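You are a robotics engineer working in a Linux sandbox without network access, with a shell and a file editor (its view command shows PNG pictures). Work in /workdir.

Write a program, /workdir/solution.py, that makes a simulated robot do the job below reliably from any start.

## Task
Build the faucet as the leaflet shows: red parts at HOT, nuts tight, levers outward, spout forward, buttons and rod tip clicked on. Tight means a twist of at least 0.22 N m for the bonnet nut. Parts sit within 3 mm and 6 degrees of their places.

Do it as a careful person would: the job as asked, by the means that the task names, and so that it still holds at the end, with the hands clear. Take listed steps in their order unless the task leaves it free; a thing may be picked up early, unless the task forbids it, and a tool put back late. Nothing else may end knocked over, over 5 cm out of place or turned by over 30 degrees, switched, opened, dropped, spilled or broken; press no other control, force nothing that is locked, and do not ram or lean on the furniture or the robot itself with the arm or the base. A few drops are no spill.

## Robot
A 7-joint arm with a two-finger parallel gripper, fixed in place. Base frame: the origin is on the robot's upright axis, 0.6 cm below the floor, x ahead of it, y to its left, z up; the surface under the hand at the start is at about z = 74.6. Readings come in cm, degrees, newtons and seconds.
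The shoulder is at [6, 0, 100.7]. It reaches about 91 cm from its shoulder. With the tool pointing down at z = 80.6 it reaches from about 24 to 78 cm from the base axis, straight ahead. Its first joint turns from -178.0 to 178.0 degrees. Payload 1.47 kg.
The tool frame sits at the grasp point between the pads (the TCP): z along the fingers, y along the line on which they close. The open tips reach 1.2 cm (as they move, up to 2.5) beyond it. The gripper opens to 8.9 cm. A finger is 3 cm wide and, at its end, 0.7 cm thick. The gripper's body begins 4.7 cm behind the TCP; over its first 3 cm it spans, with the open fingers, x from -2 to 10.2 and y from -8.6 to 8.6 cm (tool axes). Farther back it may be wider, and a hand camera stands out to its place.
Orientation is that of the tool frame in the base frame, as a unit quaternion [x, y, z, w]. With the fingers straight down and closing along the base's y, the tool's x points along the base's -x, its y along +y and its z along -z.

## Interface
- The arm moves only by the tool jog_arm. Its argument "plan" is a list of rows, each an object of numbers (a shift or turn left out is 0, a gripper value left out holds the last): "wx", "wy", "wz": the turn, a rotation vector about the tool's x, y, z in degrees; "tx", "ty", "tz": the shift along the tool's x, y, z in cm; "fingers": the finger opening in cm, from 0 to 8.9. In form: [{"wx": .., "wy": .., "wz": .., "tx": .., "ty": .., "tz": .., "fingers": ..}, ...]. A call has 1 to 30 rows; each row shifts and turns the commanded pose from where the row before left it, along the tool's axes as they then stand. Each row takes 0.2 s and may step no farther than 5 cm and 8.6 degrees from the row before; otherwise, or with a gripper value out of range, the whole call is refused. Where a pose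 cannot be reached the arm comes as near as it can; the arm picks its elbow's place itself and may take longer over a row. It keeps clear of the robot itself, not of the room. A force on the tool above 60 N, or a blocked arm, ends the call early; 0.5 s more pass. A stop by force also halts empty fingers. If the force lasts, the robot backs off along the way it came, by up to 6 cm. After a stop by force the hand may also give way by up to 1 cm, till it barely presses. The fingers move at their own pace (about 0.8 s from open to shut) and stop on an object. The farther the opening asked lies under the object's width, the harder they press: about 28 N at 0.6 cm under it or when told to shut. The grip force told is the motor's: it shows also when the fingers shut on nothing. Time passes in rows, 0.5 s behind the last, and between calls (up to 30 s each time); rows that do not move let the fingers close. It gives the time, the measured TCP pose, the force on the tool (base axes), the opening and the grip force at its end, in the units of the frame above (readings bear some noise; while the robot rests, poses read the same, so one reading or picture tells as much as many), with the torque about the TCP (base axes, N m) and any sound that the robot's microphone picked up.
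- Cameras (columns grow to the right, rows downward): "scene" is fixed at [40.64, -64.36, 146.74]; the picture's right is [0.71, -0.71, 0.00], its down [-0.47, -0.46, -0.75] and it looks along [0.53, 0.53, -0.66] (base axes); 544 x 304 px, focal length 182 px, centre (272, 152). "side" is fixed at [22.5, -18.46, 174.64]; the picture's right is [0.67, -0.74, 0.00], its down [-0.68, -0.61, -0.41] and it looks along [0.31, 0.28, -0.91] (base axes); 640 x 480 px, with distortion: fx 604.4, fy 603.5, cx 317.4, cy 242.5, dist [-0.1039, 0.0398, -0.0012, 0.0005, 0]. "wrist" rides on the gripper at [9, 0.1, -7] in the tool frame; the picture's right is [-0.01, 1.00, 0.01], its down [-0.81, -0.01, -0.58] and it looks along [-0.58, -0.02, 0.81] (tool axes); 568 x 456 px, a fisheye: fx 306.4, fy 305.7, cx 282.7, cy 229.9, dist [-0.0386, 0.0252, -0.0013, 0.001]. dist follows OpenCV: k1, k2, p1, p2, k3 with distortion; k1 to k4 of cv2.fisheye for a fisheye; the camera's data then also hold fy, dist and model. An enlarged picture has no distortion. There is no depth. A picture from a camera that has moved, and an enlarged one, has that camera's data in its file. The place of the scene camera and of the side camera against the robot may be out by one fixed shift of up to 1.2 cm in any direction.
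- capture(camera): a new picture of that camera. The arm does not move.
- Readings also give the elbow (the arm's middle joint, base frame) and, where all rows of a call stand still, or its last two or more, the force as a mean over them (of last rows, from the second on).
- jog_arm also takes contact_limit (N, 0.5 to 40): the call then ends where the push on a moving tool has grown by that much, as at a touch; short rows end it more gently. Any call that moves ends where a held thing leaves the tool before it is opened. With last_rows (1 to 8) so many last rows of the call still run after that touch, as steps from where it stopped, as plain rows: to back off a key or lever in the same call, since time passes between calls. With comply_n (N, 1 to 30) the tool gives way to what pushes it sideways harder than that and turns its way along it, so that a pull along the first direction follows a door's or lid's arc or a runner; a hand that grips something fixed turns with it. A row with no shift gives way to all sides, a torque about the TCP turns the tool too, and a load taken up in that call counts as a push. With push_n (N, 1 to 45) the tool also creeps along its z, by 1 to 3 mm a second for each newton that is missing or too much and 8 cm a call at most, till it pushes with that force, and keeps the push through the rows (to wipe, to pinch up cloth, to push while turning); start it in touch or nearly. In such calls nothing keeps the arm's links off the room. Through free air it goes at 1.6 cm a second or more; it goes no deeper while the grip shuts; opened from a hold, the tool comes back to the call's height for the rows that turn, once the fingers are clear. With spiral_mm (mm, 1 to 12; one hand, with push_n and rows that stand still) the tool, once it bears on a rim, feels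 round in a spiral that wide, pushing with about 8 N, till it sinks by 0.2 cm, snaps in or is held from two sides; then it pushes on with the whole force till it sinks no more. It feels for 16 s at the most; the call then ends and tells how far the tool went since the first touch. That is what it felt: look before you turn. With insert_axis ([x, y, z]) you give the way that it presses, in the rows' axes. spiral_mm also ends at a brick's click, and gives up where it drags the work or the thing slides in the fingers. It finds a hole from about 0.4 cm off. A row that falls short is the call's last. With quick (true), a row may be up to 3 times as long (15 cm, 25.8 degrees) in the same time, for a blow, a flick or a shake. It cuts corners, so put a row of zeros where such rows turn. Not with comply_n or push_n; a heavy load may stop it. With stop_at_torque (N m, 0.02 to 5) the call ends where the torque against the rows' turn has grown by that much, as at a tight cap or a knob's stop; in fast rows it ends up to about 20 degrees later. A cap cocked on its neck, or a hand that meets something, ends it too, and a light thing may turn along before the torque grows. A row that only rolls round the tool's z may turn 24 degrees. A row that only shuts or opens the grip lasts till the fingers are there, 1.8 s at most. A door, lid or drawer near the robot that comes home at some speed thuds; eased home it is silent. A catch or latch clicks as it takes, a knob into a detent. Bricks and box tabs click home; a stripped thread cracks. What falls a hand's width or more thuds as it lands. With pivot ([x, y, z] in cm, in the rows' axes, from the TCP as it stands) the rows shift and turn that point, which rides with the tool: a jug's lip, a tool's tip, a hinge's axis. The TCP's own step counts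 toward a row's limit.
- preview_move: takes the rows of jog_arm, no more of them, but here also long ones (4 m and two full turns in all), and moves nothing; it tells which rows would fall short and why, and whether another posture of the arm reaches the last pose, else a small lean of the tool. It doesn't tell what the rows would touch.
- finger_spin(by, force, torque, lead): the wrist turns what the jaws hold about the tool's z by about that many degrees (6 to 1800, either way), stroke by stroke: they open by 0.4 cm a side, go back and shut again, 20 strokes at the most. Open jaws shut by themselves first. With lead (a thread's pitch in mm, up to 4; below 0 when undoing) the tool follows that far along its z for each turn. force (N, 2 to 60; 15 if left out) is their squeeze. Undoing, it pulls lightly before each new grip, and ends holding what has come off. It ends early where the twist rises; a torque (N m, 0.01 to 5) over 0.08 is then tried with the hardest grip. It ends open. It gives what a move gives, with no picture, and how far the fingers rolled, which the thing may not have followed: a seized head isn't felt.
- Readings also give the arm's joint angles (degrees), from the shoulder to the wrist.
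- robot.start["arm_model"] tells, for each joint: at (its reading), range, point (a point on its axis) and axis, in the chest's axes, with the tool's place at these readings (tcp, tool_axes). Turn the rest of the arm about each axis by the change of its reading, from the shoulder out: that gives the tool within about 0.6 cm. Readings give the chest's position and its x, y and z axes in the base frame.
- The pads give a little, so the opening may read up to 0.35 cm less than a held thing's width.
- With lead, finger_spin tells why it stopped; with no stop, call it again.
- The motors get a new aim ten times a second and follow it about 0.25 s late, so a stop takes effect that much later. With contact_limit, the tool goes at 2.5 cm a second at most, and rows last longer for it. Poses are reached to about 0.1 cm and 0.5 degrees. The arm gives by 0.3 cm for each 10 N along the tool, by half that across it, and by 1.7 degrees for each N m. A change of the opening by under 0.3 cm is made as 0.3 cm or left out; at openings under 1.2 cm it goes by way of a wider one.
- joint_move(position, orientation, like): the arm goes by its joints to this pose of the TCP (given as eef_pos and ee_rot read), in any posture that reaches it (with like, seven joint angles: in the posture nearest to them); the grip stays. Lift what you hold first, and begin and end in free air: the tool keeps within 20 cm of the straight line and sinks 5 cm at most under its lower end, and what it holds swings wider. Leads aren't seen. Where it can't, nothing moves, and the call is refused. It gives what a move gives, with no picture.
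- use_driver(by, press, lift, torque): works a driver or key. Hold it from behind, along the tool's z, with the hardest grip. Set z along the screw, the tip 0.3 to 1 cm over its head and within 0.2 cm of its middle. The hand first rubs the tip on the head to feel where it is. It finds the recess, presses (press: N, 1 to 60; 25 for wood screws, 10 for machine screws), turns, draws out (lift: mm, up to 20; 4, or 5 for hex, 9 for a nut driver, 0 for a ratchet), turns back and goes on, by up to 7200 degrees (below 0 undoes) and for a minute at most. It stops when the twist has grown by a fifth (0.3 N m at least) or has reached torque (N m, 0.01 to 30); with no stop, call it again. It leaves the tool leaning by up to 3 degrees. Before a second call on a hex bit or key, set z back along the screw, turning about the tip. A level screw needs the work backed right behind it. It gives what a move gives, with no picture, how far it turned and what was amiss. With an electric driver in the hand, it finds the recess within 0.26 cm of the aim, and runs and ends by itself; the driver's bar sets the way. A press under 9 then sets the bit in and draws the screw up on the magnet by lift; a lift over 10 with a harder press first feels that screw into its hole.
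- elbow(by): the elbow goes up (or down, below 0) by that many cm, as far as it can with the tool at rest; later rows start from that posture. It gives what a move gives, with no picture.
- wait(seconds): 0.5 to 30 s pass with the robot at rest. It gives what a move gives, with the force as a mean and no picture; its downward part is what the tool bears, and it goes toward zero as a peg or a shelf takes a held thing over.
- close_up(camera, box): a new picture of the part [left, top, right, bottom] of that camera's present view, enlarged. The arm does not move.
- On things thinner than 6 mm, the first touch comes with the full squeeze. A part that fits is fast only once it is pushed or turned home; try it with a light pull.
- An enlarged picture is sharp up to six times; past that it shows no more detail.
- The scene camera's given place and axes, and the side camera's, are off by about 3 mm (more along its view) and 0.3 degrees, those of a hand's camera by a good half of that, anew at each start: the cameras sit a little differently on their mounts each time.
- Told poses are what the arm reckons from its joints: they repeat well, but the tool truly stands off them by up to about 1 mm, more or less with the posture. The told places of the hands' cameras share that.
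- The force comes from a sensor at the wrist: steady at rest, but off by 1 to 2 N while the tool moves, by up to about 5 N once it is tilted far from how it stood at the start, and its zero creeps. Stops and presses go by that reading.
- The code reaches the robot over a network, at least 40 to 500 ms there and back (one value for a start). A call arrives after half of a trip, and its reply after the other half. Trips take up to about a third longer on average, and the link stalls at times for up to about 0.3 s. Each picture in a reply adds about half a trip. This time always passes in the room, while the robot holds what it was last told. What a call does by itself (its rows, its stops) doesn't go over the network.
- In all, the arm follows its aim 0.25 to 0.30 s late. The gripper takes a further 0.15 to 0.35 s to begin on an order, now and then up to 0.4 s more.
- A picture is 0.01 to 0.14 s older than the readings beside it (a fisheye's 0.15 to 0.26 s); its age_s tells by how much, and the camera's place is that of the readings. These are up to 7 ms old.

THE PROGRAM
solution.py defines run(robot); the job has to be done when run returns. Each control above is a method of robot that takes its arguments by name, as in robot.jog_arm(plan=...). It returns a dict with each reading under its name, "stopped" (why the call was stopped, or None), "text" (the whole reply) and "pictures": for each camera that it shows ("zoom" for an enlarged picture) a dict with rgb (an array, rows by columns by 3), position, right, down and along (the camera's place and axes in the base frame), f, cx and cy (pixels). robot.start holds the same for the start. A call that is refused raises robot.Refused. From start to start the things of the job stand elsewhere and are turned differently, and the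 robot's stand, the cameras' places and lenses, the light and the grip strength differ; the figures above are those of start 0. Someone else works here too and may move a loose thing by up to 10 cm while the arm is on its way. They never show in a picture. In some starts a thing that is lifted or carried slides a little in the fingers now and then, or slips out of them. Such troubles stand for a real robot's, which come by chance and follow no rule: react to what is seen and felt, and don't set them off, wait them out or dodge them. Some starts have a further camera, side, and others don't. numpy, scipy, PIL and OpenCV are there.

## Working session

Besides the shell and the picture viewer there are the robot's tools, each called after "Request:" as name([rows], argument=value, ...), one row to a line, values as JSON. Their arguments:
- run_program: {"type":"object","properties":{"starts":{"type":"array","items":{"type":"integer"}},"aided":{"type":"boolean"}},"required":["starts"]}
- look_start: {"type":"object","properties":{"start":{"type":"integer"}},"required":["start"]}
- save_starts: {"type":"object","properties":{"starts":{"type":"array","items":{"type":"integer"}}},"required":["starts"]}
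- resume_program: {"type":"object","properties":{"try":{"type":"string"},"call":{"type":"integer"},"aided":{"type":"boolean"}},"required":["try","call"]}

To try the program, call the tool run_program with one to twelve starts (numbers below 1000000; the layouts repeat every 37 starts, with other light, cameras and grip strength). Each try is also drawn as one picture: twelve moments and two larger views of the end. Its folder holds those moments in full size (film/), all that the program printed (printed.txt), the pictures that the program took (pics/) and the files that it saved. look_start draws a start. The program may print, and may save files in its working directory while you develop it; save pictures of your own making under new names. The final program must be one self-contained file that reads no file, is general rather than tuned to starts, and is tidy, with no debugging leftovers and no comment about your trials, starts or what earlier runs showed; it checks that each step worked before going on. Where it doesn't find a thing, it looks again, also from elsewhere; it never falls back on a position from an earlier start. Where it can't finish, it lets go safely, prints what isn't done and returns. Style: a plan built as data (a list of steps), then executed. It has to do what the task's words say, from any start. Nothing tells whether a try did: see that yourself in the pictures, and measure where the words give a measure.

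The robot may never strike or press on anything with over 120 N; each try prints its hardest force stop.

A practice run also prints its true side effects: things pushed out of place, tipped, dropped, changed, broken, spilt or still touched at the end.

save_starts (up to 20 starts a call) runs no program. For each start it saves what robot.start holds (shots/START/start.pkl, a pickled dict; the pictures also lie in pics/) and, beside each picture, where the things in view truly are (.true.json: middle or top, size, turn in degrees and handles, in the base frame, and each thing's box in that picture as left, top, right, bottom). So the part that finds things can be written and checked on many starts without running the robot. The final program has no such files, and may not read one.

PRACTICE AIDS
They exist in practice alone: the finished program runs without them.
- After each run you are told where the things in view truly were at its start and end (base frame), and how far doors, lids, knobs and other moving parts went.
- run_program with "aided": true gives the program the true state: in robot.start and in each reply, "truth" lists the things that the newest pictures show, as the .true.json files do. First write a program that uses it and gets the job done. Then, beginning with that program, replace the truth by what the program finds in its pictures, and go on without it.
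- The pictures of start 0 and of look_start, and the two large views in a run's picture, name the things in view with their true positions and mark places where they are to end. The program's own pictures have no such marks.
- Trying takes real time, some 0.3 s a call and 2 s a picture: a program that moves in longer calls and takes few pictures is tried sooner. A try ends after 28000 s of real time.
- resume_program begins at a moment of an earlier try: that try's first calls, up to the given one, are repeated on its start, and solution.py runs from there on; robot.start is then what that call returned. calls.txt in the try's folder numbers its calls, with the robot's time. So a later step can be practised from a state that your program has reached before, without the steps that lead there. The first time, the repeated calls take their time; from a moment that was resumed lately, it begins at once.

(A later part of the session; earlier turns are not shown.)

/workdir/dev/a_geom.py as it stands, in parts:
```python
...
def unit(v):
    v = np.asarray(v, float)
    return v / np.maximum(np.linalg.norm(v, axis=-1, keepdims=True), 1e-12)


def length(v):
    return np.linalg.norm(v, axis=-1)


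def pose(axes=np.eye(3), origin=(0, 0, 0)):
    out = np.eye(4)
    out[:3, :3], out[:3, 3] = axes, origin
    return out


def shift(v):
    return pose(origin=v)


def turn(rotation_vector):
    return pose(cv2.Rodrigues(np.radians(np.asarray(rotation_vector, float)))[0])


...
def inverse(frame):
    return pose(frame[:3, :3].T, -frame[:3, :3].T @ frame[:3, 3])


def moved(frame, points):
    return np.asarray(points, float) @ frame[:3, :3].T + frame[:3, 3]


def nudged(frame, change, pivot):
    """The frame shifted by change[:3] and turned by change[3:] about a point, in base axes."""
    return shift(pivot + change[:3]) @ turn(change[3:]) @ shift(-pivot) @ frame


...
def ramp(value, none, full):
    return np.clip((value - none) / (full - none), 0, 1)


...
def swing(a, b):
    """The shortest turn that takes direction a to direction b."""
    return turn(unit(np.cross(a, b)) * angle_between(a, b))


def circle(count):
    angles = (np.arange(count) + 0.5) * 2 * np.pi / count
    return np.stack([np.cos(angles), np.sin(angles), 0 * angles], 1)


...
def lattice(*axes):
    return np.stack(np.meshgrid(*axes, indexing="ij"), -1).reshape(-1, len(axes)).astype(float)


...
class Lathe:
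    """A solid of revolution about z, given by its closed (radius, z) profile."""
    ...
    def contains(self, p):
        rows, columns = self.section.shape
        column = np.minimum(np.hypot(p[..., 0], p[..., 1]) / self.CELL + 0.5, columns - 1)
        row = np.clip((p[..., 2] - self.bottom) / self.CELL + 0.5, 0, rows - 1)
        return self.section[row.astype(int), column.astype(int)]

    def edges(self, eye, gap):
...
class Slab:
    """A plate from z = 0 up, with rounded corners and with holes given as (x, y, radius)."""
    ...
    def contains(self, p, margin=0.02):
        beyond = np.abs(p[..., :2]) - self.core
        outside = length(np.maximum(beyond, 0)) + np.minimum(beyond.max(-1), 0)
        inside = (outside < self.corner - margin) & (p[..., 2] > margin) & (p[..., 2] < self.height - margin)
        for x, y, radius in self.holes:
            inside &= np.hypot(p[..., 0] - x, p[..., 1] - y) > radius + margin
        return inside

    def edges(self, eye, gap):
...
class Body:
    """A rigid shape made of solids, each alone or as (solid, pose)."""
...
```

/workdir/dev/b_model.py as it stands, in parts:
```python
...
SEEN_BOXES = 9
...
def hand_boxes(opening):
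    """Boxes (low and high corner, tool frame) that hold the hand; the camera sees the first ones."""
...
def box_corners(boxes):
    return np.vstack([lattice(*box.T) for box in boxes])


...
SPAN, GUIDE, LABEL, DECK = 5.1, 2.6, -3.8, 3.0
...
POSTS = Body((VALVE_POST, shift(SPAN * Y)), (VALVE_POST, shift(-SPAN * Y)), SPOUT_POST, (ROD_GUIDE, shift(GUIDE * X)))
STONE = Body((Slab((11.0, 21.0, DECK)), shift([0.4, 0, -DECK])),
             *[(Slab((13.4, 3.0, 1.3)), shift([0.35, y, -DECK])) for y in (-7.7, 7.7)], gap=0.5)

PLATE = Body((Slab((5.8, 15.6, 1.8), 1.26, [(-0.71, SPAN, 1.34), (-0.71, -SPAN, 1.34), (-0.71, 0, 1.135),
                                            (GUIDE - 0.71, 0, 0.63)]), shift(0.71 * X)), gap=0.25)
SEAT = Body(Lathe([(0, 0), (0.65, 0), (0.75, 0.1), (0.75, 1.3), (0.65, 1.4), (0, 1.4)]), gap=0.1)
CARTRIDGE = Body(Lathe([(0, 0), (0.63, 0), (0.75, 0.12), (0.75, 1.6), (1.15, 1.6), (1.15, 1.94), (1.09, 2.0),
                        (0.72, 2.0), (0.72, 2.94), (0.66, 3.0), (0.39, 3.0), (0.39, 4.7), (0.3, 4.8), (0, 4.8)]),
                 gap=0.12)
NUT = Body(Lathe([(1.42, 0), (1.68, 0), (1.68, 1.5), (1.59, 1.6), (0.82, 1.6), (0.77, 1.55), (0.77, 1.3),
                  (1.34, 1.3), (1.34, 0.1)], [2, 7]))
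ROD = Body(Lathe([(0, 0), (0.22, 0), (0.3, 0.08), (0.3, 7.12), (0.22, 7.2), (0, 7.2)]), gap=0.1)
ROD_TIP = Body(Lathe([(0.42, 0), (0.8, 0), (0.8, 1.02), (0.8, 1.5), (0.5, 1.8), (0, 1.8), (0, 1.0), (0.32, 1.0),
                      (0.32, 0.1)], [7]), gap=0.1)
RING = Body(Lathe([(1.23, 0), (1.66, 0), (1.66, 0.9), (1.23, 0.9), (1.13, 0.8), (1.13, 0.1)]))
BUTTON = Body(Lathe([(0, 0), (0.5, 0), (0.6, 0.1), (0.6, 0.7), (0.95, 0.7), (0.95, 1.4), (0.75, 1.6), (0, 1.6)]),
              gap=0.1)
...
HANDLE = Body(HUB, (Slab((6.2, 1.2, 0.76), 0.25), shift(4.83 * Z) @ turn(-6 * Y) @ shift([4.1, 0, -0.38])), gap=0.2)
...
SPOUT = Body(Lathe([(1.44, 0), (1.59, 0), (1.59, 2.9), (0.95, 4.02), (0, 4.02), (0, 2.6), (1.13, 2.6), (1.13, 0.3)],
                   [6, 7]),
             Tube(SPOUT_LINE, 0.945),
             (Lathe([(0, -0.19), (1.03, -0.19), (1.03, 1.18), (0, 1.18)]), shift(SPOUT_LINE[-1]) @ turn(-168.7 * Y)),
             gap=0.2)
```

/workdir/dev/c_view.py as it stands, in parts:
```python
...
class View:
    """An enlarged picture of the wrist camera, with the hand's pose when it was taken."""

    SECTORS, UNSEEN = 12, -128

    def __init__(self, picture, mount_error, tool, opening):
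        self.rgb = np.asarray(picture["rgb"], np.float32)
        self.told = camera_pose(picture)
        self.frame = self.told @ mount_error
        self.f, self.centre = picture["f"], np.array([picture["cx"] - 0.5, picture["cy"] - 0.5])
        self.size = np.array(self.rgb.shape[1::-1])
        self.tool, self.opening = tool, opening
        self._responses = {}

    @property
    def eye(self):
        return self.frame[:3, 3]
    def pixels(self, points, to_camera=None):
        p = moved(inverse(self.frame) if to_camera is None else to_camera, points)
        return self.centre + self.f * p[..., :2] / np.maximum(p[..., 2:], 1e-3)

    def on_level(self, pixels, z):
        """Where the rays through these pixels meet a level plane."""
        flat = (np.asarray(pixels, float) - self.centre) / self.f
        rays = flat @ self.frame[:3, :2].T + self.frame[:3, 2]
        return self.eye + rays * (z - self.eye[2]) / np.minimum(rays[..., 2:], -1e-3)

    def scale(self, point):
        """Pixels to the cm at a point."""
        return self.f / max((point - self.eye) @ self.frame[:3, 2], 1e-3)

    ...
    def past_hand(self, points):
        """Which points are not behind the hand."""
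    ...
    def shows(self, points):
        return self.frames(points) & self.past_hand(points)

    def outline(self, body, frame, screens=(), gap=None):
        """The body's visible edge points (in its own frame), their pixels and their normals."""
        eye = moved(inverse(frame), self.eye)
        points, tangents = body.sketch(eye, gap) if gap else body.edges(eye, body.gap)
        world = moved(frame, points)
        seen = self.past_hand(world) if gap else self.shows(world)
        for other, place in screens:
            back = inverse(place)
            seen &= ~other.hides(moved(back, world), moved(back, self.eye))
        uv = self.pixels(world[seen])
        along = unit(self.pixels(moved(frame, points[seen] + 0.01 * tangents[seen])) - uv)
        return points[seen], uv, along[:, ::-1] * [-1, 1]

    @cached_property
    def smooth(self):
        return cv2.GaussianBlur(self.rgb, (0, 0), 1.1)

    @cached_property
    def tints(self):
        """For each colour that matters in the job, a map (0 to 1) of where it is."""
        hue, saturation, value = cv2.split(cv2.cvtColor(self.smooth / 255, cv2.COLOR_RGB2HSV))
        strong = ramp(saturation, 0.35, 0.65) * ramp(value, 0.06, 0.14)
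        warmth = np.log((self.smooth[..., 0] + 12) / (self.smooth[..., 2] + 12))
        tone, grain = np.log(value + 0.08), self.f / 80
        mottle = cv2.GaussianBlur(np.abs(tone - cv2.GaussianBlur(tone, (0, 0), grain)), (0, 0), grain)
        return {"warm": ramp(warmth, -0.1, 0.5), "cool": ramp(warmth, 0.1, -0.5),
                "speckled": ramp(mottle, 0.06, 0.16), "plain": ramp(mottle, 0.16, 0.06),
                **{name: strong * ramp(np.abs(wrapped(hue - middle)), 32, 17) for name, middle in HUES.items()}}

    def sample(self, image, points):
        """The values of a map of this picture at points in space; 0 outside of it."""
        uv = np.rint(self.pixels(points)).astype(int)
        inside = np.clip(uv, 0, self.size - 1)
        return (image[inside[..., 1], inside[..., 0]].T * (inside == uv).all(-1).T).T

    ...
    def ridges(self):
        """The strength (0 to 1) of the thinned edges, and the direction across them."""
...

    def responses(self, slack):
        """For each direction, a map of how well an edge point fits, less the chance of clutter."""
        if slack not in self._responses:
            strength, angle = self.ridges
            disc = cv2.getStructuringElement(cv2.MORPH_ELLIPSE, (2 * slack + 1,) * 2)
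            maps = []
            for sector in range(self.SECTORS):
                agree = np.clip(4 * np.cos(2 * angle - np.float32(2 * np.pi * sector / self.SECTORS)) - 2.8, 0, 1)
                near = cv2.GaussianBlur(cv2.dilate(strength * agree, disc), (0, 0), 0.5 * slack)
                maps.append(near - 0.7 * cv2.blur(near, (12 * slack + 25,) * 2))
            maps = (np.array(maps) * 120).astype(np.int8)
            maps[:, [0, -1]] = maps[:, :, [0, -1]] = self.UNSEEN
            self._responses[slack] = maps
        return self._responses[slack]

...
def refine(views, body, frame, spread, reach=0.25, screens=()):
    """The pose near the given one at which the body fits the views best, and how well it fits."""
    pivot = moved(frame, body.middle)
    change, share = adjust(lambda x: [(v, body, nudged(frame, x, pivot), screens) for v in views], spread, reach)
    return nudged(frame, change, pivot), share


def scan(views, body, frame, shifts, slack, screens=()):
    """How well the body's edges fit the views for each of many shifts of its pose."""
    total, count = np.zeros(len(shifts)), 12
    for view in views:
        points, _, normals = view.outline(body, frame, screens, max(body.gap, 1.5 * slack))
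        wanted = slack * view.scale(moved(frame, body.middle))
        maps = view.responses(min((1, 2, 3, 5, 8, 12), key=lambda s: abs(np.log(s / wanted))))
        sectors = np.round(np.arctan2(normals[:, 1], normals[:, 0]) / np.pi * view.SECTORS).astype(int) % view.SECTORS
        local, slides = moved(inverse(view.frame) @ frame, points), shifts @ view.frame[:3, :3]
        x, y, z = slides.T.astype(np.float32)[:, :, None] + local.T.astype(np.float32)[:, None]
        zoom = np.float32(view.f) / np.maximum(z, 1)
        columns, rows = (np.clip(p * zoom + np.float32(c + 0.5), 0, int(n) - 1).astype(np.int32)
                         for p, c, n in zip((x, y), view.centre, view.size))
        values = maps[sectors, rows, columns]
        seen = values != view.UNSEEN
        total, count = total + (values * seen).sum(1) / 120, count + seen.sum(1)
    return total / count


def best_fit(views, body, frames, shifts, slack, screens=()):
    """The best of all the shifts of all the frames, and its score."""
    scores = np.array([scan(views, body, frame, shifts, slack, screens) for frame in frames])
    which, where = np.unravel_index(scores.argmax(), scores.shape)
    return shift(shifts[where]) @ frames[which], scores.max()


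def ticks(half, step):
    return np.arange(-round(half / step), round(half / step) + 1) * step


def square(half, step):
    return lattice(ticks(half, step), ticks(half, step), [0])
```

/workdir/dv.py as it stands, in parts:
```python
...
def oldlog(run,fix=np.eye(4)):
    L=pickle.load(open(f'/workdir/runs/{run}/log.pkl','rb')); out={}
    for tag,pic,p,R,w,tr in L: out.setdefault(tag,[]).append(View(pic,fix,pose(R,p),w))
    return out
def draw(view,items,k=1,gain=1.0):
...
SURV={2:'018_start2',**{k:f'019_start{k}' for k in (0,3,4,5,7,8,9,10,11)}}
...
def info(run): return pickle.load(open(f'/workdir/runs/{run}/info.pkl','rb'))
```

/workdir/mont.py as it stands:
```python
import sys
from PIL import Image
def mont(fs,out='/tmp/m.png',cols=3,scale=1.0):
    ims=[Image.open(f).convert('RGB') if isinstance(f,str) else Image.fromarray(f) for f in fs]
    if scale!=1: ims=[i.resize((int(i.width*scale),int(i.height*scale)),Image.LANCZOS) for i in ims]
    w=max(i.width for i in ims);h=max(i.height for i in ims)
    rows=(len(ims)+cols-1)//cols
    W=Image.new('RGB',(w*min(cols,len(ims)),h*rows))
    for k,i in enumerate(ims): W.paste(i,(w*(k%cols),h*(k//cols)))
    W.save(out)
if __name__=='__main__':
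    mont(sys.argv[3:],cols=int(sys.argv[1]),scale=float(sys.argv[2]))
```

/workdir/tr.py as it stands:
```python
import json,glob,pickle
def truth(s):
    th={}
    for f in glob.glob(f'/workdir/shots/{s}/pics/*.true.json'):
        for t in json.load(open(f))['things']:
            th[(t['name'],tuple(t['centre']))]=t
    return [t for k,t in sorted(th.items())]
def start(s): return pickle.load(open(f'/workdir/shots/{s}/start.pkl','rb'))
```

View /tmp/m.png

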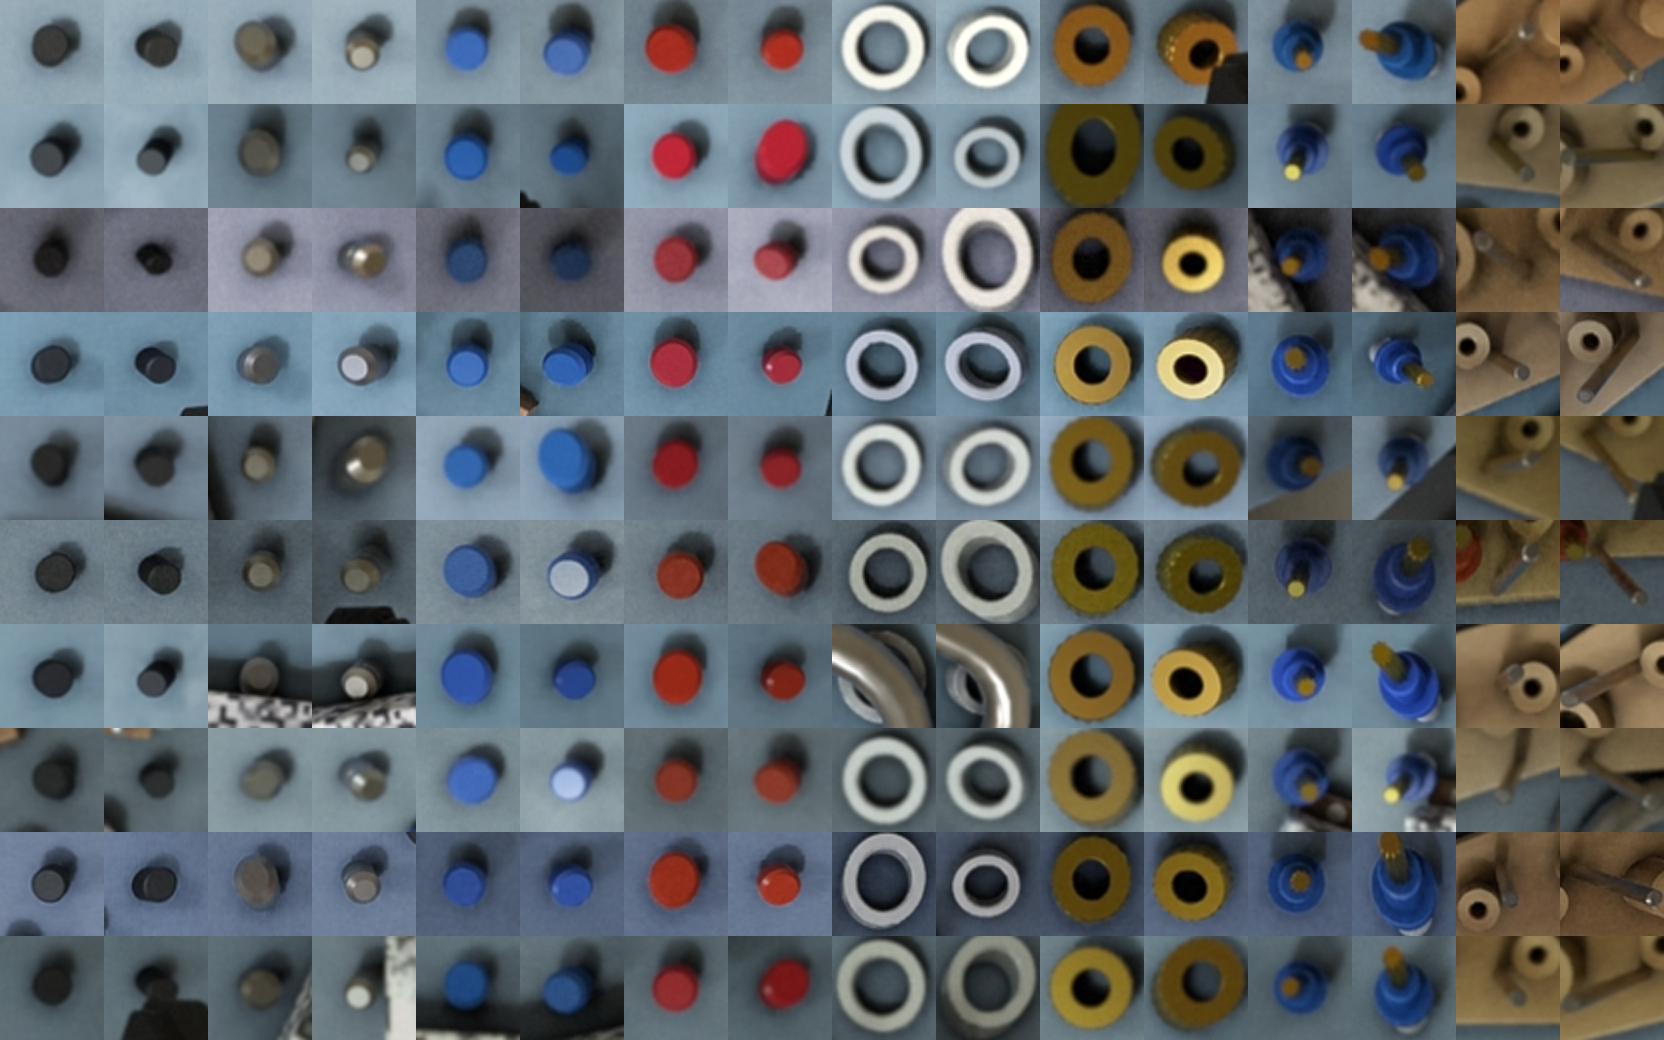

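```bash
cd /workdir
python3 - <<'E'
import re
p='/workdir/dev/c_view.py'; s=open(p).read()
s=s.replace('''    SECTORS, UNSEEN = 12, -128
''','''    SECTORS = 12
''')
s=s.replace('''        self._responses = {}

    @property
    def eye''','''        self.open = np.pad(np.ones(self.size[::-1] - 2, bool), 1)
        self._responses = {}

    @property
    def eye''')
s=s.replace('''    def outline(self, body''','''    def cover(self, points, radius):
        """Takes the pixels round these points out of further searches."""
        points = points[self.frames(points, 0)]
        if len(points):
            columns, rows = np.rint(self.pixels(points)).astype(int).T
            rest = np.ones(self.open.shape, np.uint8)
            rest[rows, columns] = 0
            self.open &= cv2.distanceTransform(rest, cv2.DIST_L2, 3) > radius * self.scale(points.mean(0))

    def outline(self, body''')
s=s.replace('''        return {"warm": ramp(warmth, -0.1, 0.5), "cool": ramp(warmth, 0.1, -0.5),
''','''        coarse = cv2.resize(np.uint8(255 * value), None, fx=0.7 / grain, fy=0.7 / grain, interpolation=cv2.INTER_AREA)
        lightness = 255 * value / (1.0 + cv2.resize(cv2.medianBlur(coarse, 15), value.shape[::-1]))
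        return {"warm": ramp(warmth, -0.1, 0.5), "cool": ramp(warmth, 0.1, -0.5),
                "dark": ramp(lightness, 0.8, 0.5) * (1 - strong), "steel": ramp(lightness, 0.5, 0.8) * (1 - strong),
                "pale": ramp(lightness, 0.9, 1.25) * (1 - strong),
''')
s=s.replace('''    def sample(self, image''','''    @cached_property
    def chroma(self):
        tone = np.log(cv2.blur(self.smooth, (3, 3)) + 8)
        return tone - tone.mean(2, keepdims=True)

    def sample(self, image''')
s=s.replace('''            maps = (np.array(maps) * 120).astype(np.int8)
            maps[:, [0, -1]] = maps[:, :, [0, -1]] = self.UNSEEN
            self._responses[slack] = maps
''','''            self._responses[slack] = (np.array(maps) * 120).astype(np.int8)
''')
s=s.replace('''        values = maps[sectors, rows, columns]
        seen = values != view.UNSEEN
        total, count = total + (values * seen).sum(1) / 120, count + seen.sum(1)
    return total / count
''','''        seen = view.open[rows, columns]
        total += (maps[sectors, rows, columns] * seen).sum(1) / 120
        count += seen.sum(1) + 0.3 * len(points) / len(views)
    return total / count
''')
s=s.replace('''    total, count = np.zeros(len(shifts)), 12
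''','''    total, count = np.zeros(len(shifts)), np.ones(len(shifts))
''')
s=s.replace('''def best_fit(''','''def colour_match(views, marks, frame, shifts):
    """How well marks, as (colour, points), fit the views for each of many shifts of their frame."""
    match = np.ones(len(shifts))
    for colour, points in marks:
        places = moved(frame, points) + shifts[:, None]
        seen = [view.sample(view.open, places) for view in views]
        found = sum((view.sample(view.tints[colour], places) * s).sum(1) for view, s in zip(views, seen))
        match *= (found / np.maximum(sum(s.sum(1) for s in seen), 1)) ** (1 / len(marks))
    return match


def best_fit(''')
open(p,'w').write(s)

p='/workdir/dev/b_model.py'; s=open(p).read()
s=s.replace('''PLATE = Body(''','''BLOCK_BASE = Slab((20.0, 6.0, 1.2))
CUP = Lathe([(0.72, 1.2), (1.39, 1.2), (1.39, 2.65), (0.72, 2.65)])
BLOCK = Body(BLOCK_BASE, (CUP, shift(-7.5 * X)), (CUP, shift(-2.5 * X)),
             (Lathe([(0.33, 1.2), (0.95, 1.2), (0.95, 2.65), (0.33, 2.65)]), shift(2.5 * X)),
             (Lathe([(0, 1.2), (1.12, 1.2), (1.12, 3.7), (0, 3.7)]), shift(7.5 * X)), gap=0.3)

PLATE = Body(''')
s=s.rstrip('\n')+'''


def leaflet_body(width):
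    """The leaflet on its stand, which leans back from its front edge."""
    return Body((Slab((0.75 * width, width, 0.2)), turn(-66 * Y) @ shift([0.375 * width, 0, -0.2])), gap=1.0)


'''
open(p,'w').write(s)
E
cat > dev/f_bench.py <<'E'
# ---------------------------------------------------------------- the things on the table

class Kind:
    """A sort of thing.

    marks are its telling colours; ups are the directions of its frame that point up as it
    usually rests, and fallen those after a fall.
    """

    def __init__(self, name, body, marks, count=1, lathed=True, ups=(Z,), fallen=()):
        self.name, self.body, self.marks, self.count = name, body, marks, count
        self.lathed, self.ups, self.fallen = lathed, ups, fallen

    def rests(self, up):
        """Its poses on a level surface with this side up, all round, with its middle over the origin."""
        tilt = turn(180 * X) if unit(up)[2] < -0.99 else swing(up, Z)
        skin = moved(tilt, self.body.skin)
        anchor = skin[length((skin - skin.mean(0))[:, :2]).argmin()]
        count = 1 if self.lathed and abs(up[2]) == 1 else int(np.clip(8 * self.body.radius, 16, 60))
        return [turn(360 * k / count * Z) @ shift([-anchor[0], -anchor[1], -skin[:, 2].min()]) @ tilt
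                for k in range(count)]


def hoop(radius, z):
    return circle(6) * radius + z * Z


KINDS = {kind.name: kind for kind in [
    Kind("block", BLOCK, [("warm", lattice(ticks(9, 4.5), (-2.2, 2.2), [1.2]))], lathed=False),
    Kind("spout", SPOUT, [], lathed=False, ups=[(0.035, 1, -0.06), (0.035, -1, -0.06)]),
    Kind("plate", PLATE, [], lathed=False),
    Kind("handle", HANDLE, [], 2, lathed=False),
    Kind("nut", NUT, [("brass", hoop(1.25, 1.5))], 2),
    Kind("ring", RING, [("pale", hoop(1.4, 0.85))]),
    *[Kind(f"{colour} cartridge", CARTRIDGE, [(colour, hoop(0.8, 1.9)), ("brass", hoop(0.1, 4.7))])
      for colour in ("red", "blue")],
    *[Kind(f"{colour} button", BUTTON, [(colour, hoop(0.45, 1.3))]) for colour in ("red", "blue")],
    Kind("seat", SEAT, [("dark", hoop(0.35, 1.1))], 2),
    Kind("rod tip", ROD_TIP, [("steel", hoop(0.25, 1.7))]),
    Kind("rod", ROD, []),
]}


class Thing:
    def __init__(self, kind, frame, score=1.0):
        self.kind, self.frame, self.score = kind, frame, score

    @property
    def skin(self):
        return moved(self.frame, self.kind.body.skin)

    @property
    def middle(self):
        return moved(self.frame, self.kind.body.middle)


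class Bench:
    """What is known of the table and of the things on it."""

    CELL, HALF = 0.4, 76.0

    def __init__(self, faucet):
        self.faucet, self.level = faucet, faucet[2, 3] - DECK
        steps = ticks(self.HALF, self.CELL)
        self.cells = (lattice(steps, steps, [-DECK]) + faucet[:3, 3]).reshape(len(steps), -1, 3)
        self.fixed = [Thing(Kind("faucet", body, []), faucet) for body in (STONE, POSTS)]
        self.loose = []
        self.table = np.ones(self.cells.shape[:2], bool)

    def at(self, grid, points):
        """The values of a grid under points."""
        index = np.rint((points[..., :2] - self.cells[0, 0, :2]) / self.CELL).astype(int).clip(0, len(grid) - 1)
        return grid[index[..., 0], index[..., 1]]

    def depth_in(self, region):
        """How far each cell lies inside a region."""
        return self.CELL * cv2.distanceTransform(np.uint8(region), cv2.DIST_L2, 5)

    def largest(self, region, neck):
        """The largest piece of a region, without what is narrower than the neck."""
        _, labels = cv2.connectedComponents(np.uint8(self.depth_in(region) > neck / 2))
        return self.depth_in(labels != 1 + np.bincount(labels.ravel(), minlength=2)[1:].argmax()) <= neck / 2

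    def chart(self, views):
        """Finds the free part of the table top, and the leaflet, by the table's colour."""
        near = moved(self.faucet, circle(60) * 17 - DECK * Z)
        colour = np.median(np.vstack([v.sample(v.chroma, near)[v.shows(near)] for v in views]), 0)
        alike = 0.035 + 0.25 * length(colour)
        bare = np.any([v.sample(length(v.chroma - colour) < alike, self.cells) for v in views], 0)
        seen = np.any([v.frames(self.cells) for v in views], 0)
        hull = cv2.convexHull(cv2.findNonZero(np.uint8(self.largest(bare, 8))))
        self.table = cv2.fillConvexPoly(np.zeros(bare.shape, np.uint8), hull, 1) > 0
        local = moved(inverse(self.faucet), self.cells)
        sheet = local[self.largest(self.table & seen & ~bare & (local[..., 0] > 8), 7)]
        if len(sheet) * self.CELL ** 2 > 100:
            def front(yaw, depth):
                points = moved(turn(-yaw * Z), sheet)
                return points[points[:, 0] < points[:, 0].min() + depth]

            yaw = max(ticks(40, 0.5), key=lambda angle: len(front(angle, 1.0)))
            low, high = front(yaw, 4.0).min(0), front(yaw, 4.0).max(0)
            frame = self.faucet @ turn(yaw * Z) @ shift([low[0], (low[1] + high[1]) / 2, -DECK])
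            self.fixed.append(Thing(Kind("leaflet", leaflet_body(high[1] - low[1]), []), frame))
            local = moved(inverse(frame), self.cells)
            self.table &= (local[..., 0] < 0) | (np.abs(local[..., 1]) > (high[1] - low[1]) / 2)

    def grounded(self, points):
        """The points, set down on the table, the block or the deck."""
        points = np.column_stack([points[:, :2], np.full(len(points), self.level)])
        stands = [(BLOCK_BASE, t.frame) for t in self.loose if t.kind.body is BLOCK]
        for slab, frame in stands + [(STONE.solids[0][0], self.faucet @ STONE.solids[0][1])]:
            points[slab.contains(moved(inverse(frame), points + 0.5 * Z)), 2] += slab.height
        return points

    def busy(self, views):
        """The cells over which, at some height, every view shows edges."""
        cells = self.cells[self.table]
        layers = cells + np.array([0.8, 3.0, 5.5])[:, None, None] * Z
        shown, edgy = 0, 0
        for view in views:
            apart = cv2.distanceTransform(np.uint8(view.ridges[0] < 0.25), cv2.DIST_L2, 3)
            near = apart < 1.1 * view.scale(view.on_level(view.size / 2, self.level))
            shown, edgy = shown + view.sample(view.open, layers), edgy + view.sample(near & view.open, layers)
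        grid = np.zeros(self.table.shape, bool)
        grid[self.table] = ((edgy > 0) & (edgy >= 0.75 * shown)).any(0)
        return grid

    def guesses(self, views, kind, up, busy):
        """Likely poses of a kind with one side up, the best one for each patch of the table."""
        body, best = kind.body, {}
        stride = 2 if body.radius > 4 else 1
        spots = self.grounded(self.cells[::stride, ::stride][busy[::stride, ::stride]])
        for rest in kind.rests(up):
            print_ = moved(rest, body.skin[::len(body.skin) // 24])
            shifts = spots[self.at(busy | ~self.table, spots[:, None] + print_).mean(1) > 0.85]
            patches = np.round(shifts[:, :2] / 8) @ [1, 1000]
            for patch in np.unique(patches):
                group = shifts[patches == patch]
                centre = group.mean(0)
                frame, near = shift(centre) @ rest, facing(views, centre)
                scores = (scan(near, body, frame, group - centre, 0.55 * stride * self.CELL)
                          * colour_match(near, kind.marks, frame, group - centre) ** 0.5)
                for k in np.flatnonzero(scores > max(0.2, 0.6 * scores.max())):
                    key = tuple(np.round(group[k] / 2))
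                    if scores[k] > best.get(key, (0,))[0]:
                        best[key] = scores[k], shift(group[k]) @ rest
        kept = []
        for _, frame in sorted(best.values(), key=lambda guess: -guess[0]):
            if all(length(frame[:3, 3] - other[:3, 3]) > 1.5 for other in kept):
                kept.append(frame)
        return kept[:kind.count + 2]


def facing(views, point, most=4):
    """The views that show a point best."""
    showing = [view for view in views if view.frames(point, -view.scale(point))]
    return sorted(showing, key=lambda view: np.abs(view.pixels(point) / view.size - 0.5).max())[:most]


def settled(views, kind, frame):
    """The thing of this kind that best fits the views near a rough pose."""
    body, middle = kind.body, moved(frame, kind.body.middle)
    views = facing(views, middle)
    turns = 0 if kind.lathed and abs(frame[2, 2]) > 0.99 else 12 / body.radius
    frames = [nudged(frame, np.r_[0, 0, 0, 0, 0, yaw], middle) for yaw in np.unique(turns * ticks(2, 1))]
    frame, _ = best_fit(views, body, frames, square(0.6, 0.15), 0.15)
    tilts = 2.0 if body is SPOUT else 0
    frame, _ = refine(views, body, frame, [0.3, 0.3, 0.03 + 0.2 * tilts, tilts, tilts, turns], 0.15 + 0.1 * tilts)
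    return Thing(kind, frame)


def rating(views, thing):
    views, here = facing(views, thing.middle), np.zeros((1, 3))
    return (scan(views, thing.kind.body, thing.frame, here, 0.1)[0],
            colour_match(views, thing.kind.marks, thing.frame, here)[0])


def cover(views, thing):
    points = thing.skin[thing.kind.body.skin[:, 2] > 1.3] if thing.kind.body is BLOCK else thing.skin
    for view in views:
        view.cover(points, max(0.25, thing.kind.body.gap))


E
cat > /tmp/t2.py <<'E'
from dv import *
import tr
NM={'bonnet nut':'nut','cold cartridge':'blue cartridge','hot cartridge':'red cartridge','cold index button':'blue button','hot index button':'red button','cover plate':'plate','faucet handle':'handle','lift rod':'rod','lift rod tip':'rod tip','spout':'spout','spout ring':'ring','valve seat':'seat','parts block':'block'}
for s in map(int,sys.argv[1:]):
    run=SURV[s]; I=info(run); F=I['F']; V=oldlog(run,I['fix'])['survey']; T=tr.truth(s)
    t0=time.time(); B=Bench(F); B.chart(V)
    for t in B.fixed: cover(V,t)
    busy=B.busy(V); print('start',s,'chart',round(time.time()-t0,1),busy.sum())
    for k in KINDS.values():
        t0=time.time(); G=[g for up in k.ups for g in B.guesses(V,k,np.array(up),busy)]; t1=time.time()
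        out=[]; th=[settled(V,k,g) for g in G]
        for t in th:
            e,c=rating(V,t); t.score=e*c**.5
            d=min([length(t.middle-q['centre']) for q in T if NM[q['name']]==k.name]+[99])
            nn=min(T,key=lambda q:length(t.middle-q['centre']))
            out.append(f"{e:.2f}*{c:.2f}"+(f" OK{d:.2f}" if d<.6 else f" [{NM[nn['name']]} {length(t.middle-nn['centre']):.1f}]"))
        print(f"  {k.name:15s} {t1-t0:.1f}+{time.time()-t1:.1f}s ",' | '.join(out))
        if not k.lathed:
            for t in sorted(th,key=lambda t:-t.score)[:k.count]: B.loose.append(t); cover(V,t)
    mont([np.dstack([busy*255,B.table*100,busy*0]).astype('uint8')],scale=2)
E
./py /tmp/t2.py 7 8
```

```text
start 7 chart 1.5 15975
  block           5.1+1.9s  0.59*0.97 [red cartridge 2.4] | 0.29*0.79 [rod 5.6] | 0.13*0.39 [plate 2.8]
  spout           11.1+2.4s  0.44*1.00 OK0.12 | 0.16*1.00 [spout 0.6] | 0.28*1.00 OK0.19 | 0.27*1.00 [spout 7.6] | 0.15*1.00 [spout 1.2] | 0.14*1.00 [spout 0.9]
  plate           3.7+1.2s  0.62*1.00 OK0.10 | 0.19*1.00 [red cartridge 2.5] | 0.20*1.00 [red cartridge 4.0]
  handle          7.5+1.4s  0.53*1.00 OK0.22 | 0.48*1.00 [handle 0.8] | 0.08*1.00 [plate 2.6] | 0.07*1.00 [ring 20.3]
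  nut             0.9+0.6s  0.66*1.00 OK0.07 | 0.66*0.80 OK0.13 | 0.20*0.00 [red cartridge 6.9] | 0.15*0.60 [red cartridge 1.7]
  ring            0.3+0.1s  0.63*1.00 OK0.17
  red cartridge   0.5+0.2s  0.34*0.72 OK0.18
  blue cartridge  0.4+0.2s  0.41*0.77 OK0.11
  red button      0.3+0.2s  0.56*1.00 OK0.15 | 0.17*0.64 [red cartridge 1.6]
  blue button     0.2+0.3s  0.53*0.57 OK0.16 | 0.16*0.62 [blue cartridge 1.7] | 0.21*0.84 [ring 22.6]
  seat            0.3+0.4s  0.59*1.00 OK0.08 | 0.62*1.00 OK0.14 | 0.50*0.98 [nut 0.1] | 0.46*0.98 [nut 0.1]
  rod tip         0.3+0.3s  0.37*0.70 OK0.10 | 0.44*0.42 [blue button 0.1] | 0.23*1.00 [ring 21.8]
  rod             0.3+0.2s  0.48*1.00 OK0.16 | 0.24*1.00 [ring 19.3] | 0.16*1.00 [ring 23.1]
start 8 chart 1.4 14977
  block           6.3+1.7s  0.61*0.89 [rod 3.4] | 0.33*0.78 [rod 4.7] | 0.17*0.69 [spout 4.5]
  spout           11.3+2.5s  0.42*1.00 OK0.14 | 0.19*1.00 OK0.27 | 0.14*1.00 [spout 0.7] | 0.19*1.00 [spout 1.0] | 0.18*1.00 OK0.41 | 0.13*1.00 OK0.12
  plate           4.3+1.3s  0.64*1.00 OK0.05 | 0.15*1.00 [rod 2.8] | 0.23*1.00 [rod 5.0]
  handle          7.0+1.4s  0.55*1.00 OK0.12 | 0.53*1.00 OK0.07 | 0.07*1.00 [plate 3.4] | 0.10*1.00 [blue cartridge 15.1]
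  nut             0.7+0.5s  0.69*0.99 OK0.09 | 0.63*0.72 OK0.07 | 0.18*0.00 [rod 4.9] | 0.17*0.00 [rod 9.4]
  ring            0.3+0.1s  0.50*0.57 OK0.10
  red cartridge   0.4+0.2s  0.47*0.93 OK0.05
  blue cartridge  0.4+0.2s  0.44*0.91 OK0.08
  red button      0.2+0.2s  0.58*1.00 OK0.11 | 0.22*0.82 [red cartridge 1.6]
  blue button     0.2+0.2s  0.56*0.96 OK0.11 | 0.26*0.88 [blue cartridge 1.6]
  seat            0.2+0.3s  0.58*1.00 OK0.08 | 0.60*1.00 OK0.12 | 0.42*0.96 [nut 0.1] | 0.43*0.69 [nut 0.1]
  rod tip         0.2+0.3s  0.15*1.00 [blue cartridge 15.5] | 0.42*0.40 OK0.16 | 0.30*0.00 [ring 0.7]
  rod             0.2+0.2s  0.54*1.00 OK0.07 | 0.15*1.00 [blue cartridge 13.8] | 0.25*1.00 [handle 32.4]
```

View /tmp/m.png

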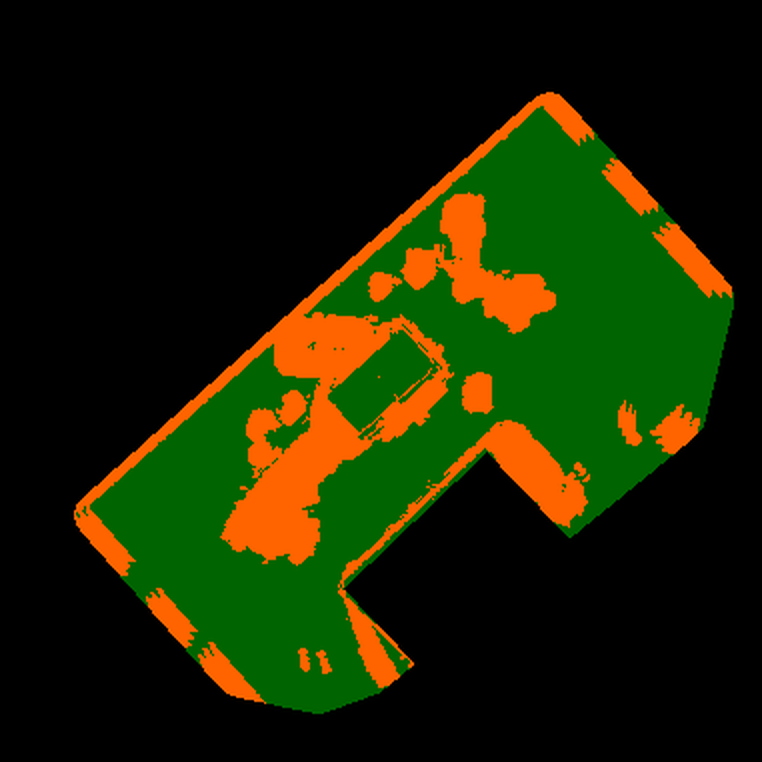

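```bash
cd /workdir && python3 - <<'E'
import re
p='/workdir/dev/c_view.py'; s=open(p).read()
s=s.replace('''        self.open = np.pad(np.ones(self.size[::-1] - 2, bool), 1)
''','')
a=s.index('    def cover(self'); b=s.index('    def outline(')
s=s[:a]+'''    def depth(self, points):
        return (points - self.eye) @ self.frame[:3, 2]

    @cached_property
    def backdrop(self):
        """For each pixel, the depth at which the hand or a known thing ends the search for others."""
        depths = np.pad(np.full(self.size[::-1] - 2, 1e3, np.float32), 1)
        for box in hand_boxes(self.opening)[:SEEN_BOXES]:
            corners = moved(self.tool, box_corners([box]))
            hull = cv2.convexHull(self.pixels(corners).clip(-2e4, 2e4).astype(np.int32))
            cv2.fillConvexPoly(depths, hull, self.depth(corners).mean())
        return depths

    def cover(self, points, radius):
        """Makes a known thing, given by points on it, a part of the backdrop."""
        points = points[self.frames(points, 0)]
        if len(points):
            columns, rows = np.rint(self.pixels(points)).astype(int).T
            depths = np.full(self.backdrop.shape, 1e3, np.float32)
            np.minimum.at(depths, (rows, columns), self.depth(points) - 0.5)
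            span = 2 * min(int(radius * self.scale(points.mean(0)) + 0.5), 25) + 1
            disc = cv2.getStructuringElement(cv2.MORPH_ELLIPSE, (span, span))
            np.minimum(self.backdrop, cv2.erode(depths, disc), out=self.backdrop)

    def uncovered(self, points):
        return self.depth(points) < self.sample(self.backdrop, points)

'''+s[b:]
s=s.replace('''        return self.f / max((point - self.eye) @ self.frame[:3, 2], 1e-3)''','''        return self.f / max(self.depth(point), 1e-3)''')
s=s.replace('''        seen = self.past_hand(world) if gap else self.shows(world)
''','''        seen = np.full(len(world), True) if gap else self.shows(world)
''')
s=s.replace('''        seen = view.open[rows, columns]
''','''        seen = z < view.backdrop[rows, columns]
''')
s=s.replace("seen = [view.sample(view.open, places) for view in views]","seen = [view.uncovered(places) for view in views]")
s=s.replace('"steel": ramp(lightness, 0.5, 0.8)','"steel": ramp(lightness, 0.3, 0.7)')
s=s.replace('''    def responses(self, slack):''','''    @cached_property
    def from_edges(self):
        """How many pixels each pixel lies from an edge."""
        edges = (self.ridges[0] > 0.25) & (cv2.erode(self.backdrop, np.ones((9, 9))) > 18)
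        return cv2.distanceTransform(np.uint8(~edges), cv2.DIST_L2, 3)

    def responses(self, slack):''')
open(p,'w').write(s)

p='/workdir/dev/f_bench.py'; s=open(p).read()
a=s.index('    def busy(self'); b=s.index('    def guesses(')
s=s[:a]+'''    def busy(self, views, region):
        """The cells of a region over which, at some height, the views agree in showing edges."""
        layers = self.cells[region] + np.array([0.8, 2.4, 4.0, 5.5])[:, None, None] * Z
        shown, edgy = 0, 0
        for view in views:
            seen = view.uncovered(layers)
            near = view.sample(view.from_edges, layers) * view.depth(layers) < 1.1 * view.f
            shown, edgy = shown + seen, edgy + (seen & near)
        grid = np.zeros(region.shape, bool)
        grid[region] = ((edgy > 0) & (edgy >= 0.75 * shown)).any(0)
        return grid

    def identify(self, views, region):
        """Finds anew which loose things lie in a region."""
        self.loose = [thing for thing in self.loose if not self.at(region, thing.middle)]
        for thing in self.fixed + self.loose:
            cover(views, thing)
        inner = region & (self.depth_in(self.table) > 0.8)
        busy = self.table & (self.depth_in(~region) < 11)
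        for rivals in RIVALS:
            busy = self.busy(views, busy)
            things = [settled(views, kind, frame) for kind in rivals for up in kind.ups
                      for frame in self.guesses(views, kind, up, busy, inner)]
            while things:
                for thing in things:
                    thing.score = rating(views, thing)
                things = sorted((t for t in things if t.score > t.kind.least), key=lambda t: t.score)
                if things:
                    self.loose.append(things.pop())
                    cover(views, self.loose[-1])

'''+s[b:]
s=s.replace("def guesses(self, views, kind, up, busy):","def guesses(self, views, kind, up, busy, region):")
s=s.replace("[busy[::stride, ::stride]])","[(busy & region)[::stride, ::stride]])")
s=s.replace('''            print_ = moved(rest, body.skin[::len(body.skin) // 24])
            shifts = spots[self.at(busy | ~self.table, spots[:, None] + print_).mean(1) > 0.85]''','''            footprint = moved(rest, body.skin[::len(body.skin) // 24])
            shifts = spots[self.at(busy, spots[:, None] + footprint).mean(1) > 0.85]''')
a=s.index('def rating('); b=s.index('def cover(')
s=s[:a]+'''def rating(views, thing):
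    """How well the thing's edges and colours fit the views."""
    views, here = facing(views, thing.middle), np.zeros((1, 3))
    return (scan(views, thing.kind.body, thing.frame, here, 0.1)
            * colour_match(views, thing.kind.marks, thing.frame, here) ** 0.5)[0]


'''+s[b:]
s=s.replace("fallen=()):","fallen=(), least=0.15):").replace("self.lathed, self.ups, self.fallen = lathed, ups, fallen","self.lathed, self.ups, self.fallen, self.least = lathed, ups, fallen, least")
s=s.replace(''']}


class Thing''',''']}
RIVALS = [[KINDS[name] for name in names] for names in (
    ["block"], ["plate"], ["handle"], ["spout"], ["nut", "ring", "red cartridge", "blue cartridge", "red button", "blue button"],
    ["seat", "rod tip", "rod"])]
for _k in ("block","plate","handle","spout"): KINDS[_k].least=0.28


class Thing''')
open(p,'w').write(s)
E
cat >> dv.py <<'E'
NM={'bonnet nut':'nut','cold cartridge':'blue cartridge','hot cartridge':'red cartridge','cold index button':'blue button','hot index button':'red button','cover plate':'plate','faucet handle':'handle','lift rod':'rod','lift rod tip':'rod tip','spout':'spout','spout ring':'ring','valve seat':'seat','parts block':'block'}
E
cat > /tmp/t2.py <<'E'
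from dv import *
import tr
for s in map(int,sys.argv[1:]):
    run=SURV[s]; I=info(run); F=I['F']; V=oldlog(run,I['fix'])['survey']; T=tr.truth(s)
    t0=time.time(); B=Bench(F); B.chart(V); B.identify(V,B.table)
    out=[]
    for t in B.loose:
        d=min([length(t.middle-q['centre']) for q in T if NM[q['name']]==t.kind.name]+[99])
        out.append(f"{t.kind.name} {t.score:.2f}"+("" if d<.3 or t.kind.name=='block' else f" !!{d:.1f}@{moved(inverse(F),t.middle).round()}"))
    print(s,f'{time.time()-t0:.0f}s',len(B.loose),' | '.join(out))
    pickle.dump((F,[(t.kind.name,t.frame,t.score) for t in B.loose],B.table,[(t.frame,t.kind.body.solids[0][0].core[1]*2) for t in B.fixed[2:]]),open(f'/tmp/bench{s}.pkl','wb'))
E
export OMP_NUM_THREADS=1; (./py /tmp/t2.py 0 2 3 4 5 > /tmp/o1 2>&1 &  ./py /tmp/t2.py 7 8 9 10 11 > /tmp/o2 2>&1; wait); cat /tmp/o1 /tmp/o2
```

```text
0 36s 20 block 0.47 | plate 0.65 | handle 0.52 | handle 0.51 | spout 0.31 !!0.5@[  9. -36.  -2.] | nut 0.67 | nut 0.64 | ring 0.55 | blue button 0.51 | red button 0.51 | red cartridge 0.44 | blue cartridge 0.26 | seat 0.58 | rod 0.56 | seat 0.54 | rod 0.49 !!28.3@[ 39. -19.   1.] | rod tip 0.43 | seat 0.24 !!25.3@[-13. -17.  -2.] | rod tip 0.22 !!43.9@[ 4. 24. -2.] | rod tip 0.21 !!15.5@[-2. -4.  1.]
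2 32s 21 block 0.32 | plate 0.61 | handle 0.57 | handle 0.49 | spout 0.42 !!0.3@[  3. -38.  -2.] | nut 0.61 | nut 0.59 | ring 0.57 | red button 0.54 | blue button 0.47 | red cartridge 0.44 | blue cartridge 0.38 | nut 0.16 !!11.1@[  5. -22.  -1.] | seat 0.56 | seat 0.52 | rod tip 0.46 | rod 0.38 | rod 0.26 !!55.9@[45. 13.  1.] | rod 0.20 !!61.5@[37. 26.  1.] | rod tip 0.16 !!12.1@[-12.  17.  -2.] | rod tip 0.16 !!47.1@[30.  7. -2.]
3 13s 9 handle 0.47 | handle 0.46 | nut 0.59 | ring 0.58 | red button 0.43 | rod tip 0.39 | rod 0.36 !!47.5@[38. 23.  1.] | seat 0.33 !!35.8@[-13.  22.  -2.] | rod tip 0.21 !!39.6@[39. 26. -2.]
4 15s 10 handle 0.52 | handle 0.48 | ring 0.63 | nut 0.59 | nut 0.57 | seat 0.60 | rod tip 0.40 | rod 0.21 !!47.1@[28. 20.  1.] | rod tip 0.22 !!38.7@[29. 20. -2.] | rod 0.19 !!32.1@[26.  5.  1.]
5 16s 11 handle 0.50 | handle 0.50 | nut 0.61 | nut 0.56 | blue button 0.52 | red cartridge 0.35 | seat 0.56 | rod 0.21 !!55.8@[32. 18.  1.] | seat 0.20 !!24.2@[-14.   9.  -2.] | rod 0.19 !!37.6@[24.  1.  1.] | seat 0.19 !!32.4@[12. 40. -2.]
7 30s 21 block 0.59 | plate 0.62 | handle 0.53 | handle 0.47 | spout 0.44 | nut 0.66 | ring 0.63 | nut 0.59 | red button 0.56 | blue button 0.40 | blue cartridge 0.36 | red cartridge 0.28 | blue button 0.19 !!50.1@[33. 13. -2.] | seat 0.62 | seat 0.59 | rod 0.48 | rod tip 0.36 | seat 0.35 !!11.0@[-13.  28.  -2.] | rod 0.24 !!23.9@[ 30. -22.   1.] | rod tip 0.23 !!44.5@[31. 13. -2.] | rod 0.16 !!48.1@[29. 15.  1.]
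8 29s 21 block 0.57 | block 0.40 | block 0.36 | plate 0.64 | handle 0.55 | handle 0.53 | spout 0.42 | nut 0.69 | red button 0.58 | blue button 0.55 | nut 0.54 | red cartridge 0.45 | blue cartridge 0.42 | ring 0.37 | seat 0.60 | seat 0.58 | rod 0.53 | rod tip 0.43 | seat 0.23 !!5.0@[ -9. -24.  -2.] | rod tip 0.16 !!23.5@[29.  8. -2.] | rod 0.16 !!18.2@[ 5. -5.  4.]
9 31s 19 block 0.33 | plate 0.62 | handle 0.54 | handle 0.46 | spout 0.37 | red button 0.60 | ring 0.56 | nut 0.54 | nut 0.43 | blue button 0.40 | blue cartridge 0.31 | red cartridge 0.30 | seat 0.55 | seat 0.51 | rod 0.46 | rod tip 0.45 | seat 0.26 !!21.0@[-10.  10.  -2.] | rod 0.21 !!56.5@[39. 15.  1.] | rod tip 0.20 !!30.7@[-12. -16.  -2.]
10 15s 11 handle 0.52 | handle 0.47 | red button 0.57 | red cartridge 0.49 | seat 0.63 | seat 0.63 | rod tip 0.42 | seat 0.22 !!7.1@[-7. 18. -2.] | rod 0.18 !!39.0@[24.  1.  1.] | rod tip 0.16 !!16.7@[-5.  9. -2.] | rod 0.16 !!41.5@[24.  3.  1.]
11 16s 11 block 0.58 | spout 0.40 | red button 0.61 | ring 0.58 | seat 0.56 | seat 0.50 | rod 0.50 | seat 0.24 !!10.0@[ -5. -15.  -2.] | rod 0.20 !!19.4@[ 10. -41.   1.] | rod tip 0.17 !!27.5@[  8. -14.  -2.] | rod tip 0.16 !!22.4@[ -5. -10.  -2.]
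```

```bash
cd /workdir && cat > /tmp/t3.py <<'E'
from dv import *
import tr
ims=[]
for s in (0,2,9,8):
    run=SURV[s]; I=info(run); V=oldlog(run,I['fix'])['survey']
    F,L,_,_=pickle.load(open(f'/tmp/bench{s}.pkl','rb'))
    it=[(KINDS[n].body,f) for n,f,sc in L if n in('block','spout')]
    v=facing(V,it[0][1][:3,3])[0]; c=v.pixels(it[0][1][:3,3])*2
    ims.append(cv2.getRectSubPix(draw(v,it,2,1.3),(760,500),(c[0]+80,c[1]+40)))
mont(ims,cols=2)
for s in (2,3,5,37,39,40,41,44,48,74): print(s,[(t['size']) for t in tr.truth(s) if t['name']=='parts block'])
E
./py /tmp/t3.py
```

```text
2 [[20.0, 6.0, 3.8]]
3 [[20.0, 6.0, 3.8]]
5 [[20.0, 6.0, 3.8]]
37 [[20.0, 6.0, 3.8]]
39 [[20.0, 6.0, 3.8]]
40 [[20.0, 6.0, 3.8]]
41 [[20.0, 6.0, 3.8]]
44 [[20.0, 6.0, 3.8]]
48 [[20.0, 6.0, 3.8]]
74 [[20.0, 6.0, 3.8]]
```

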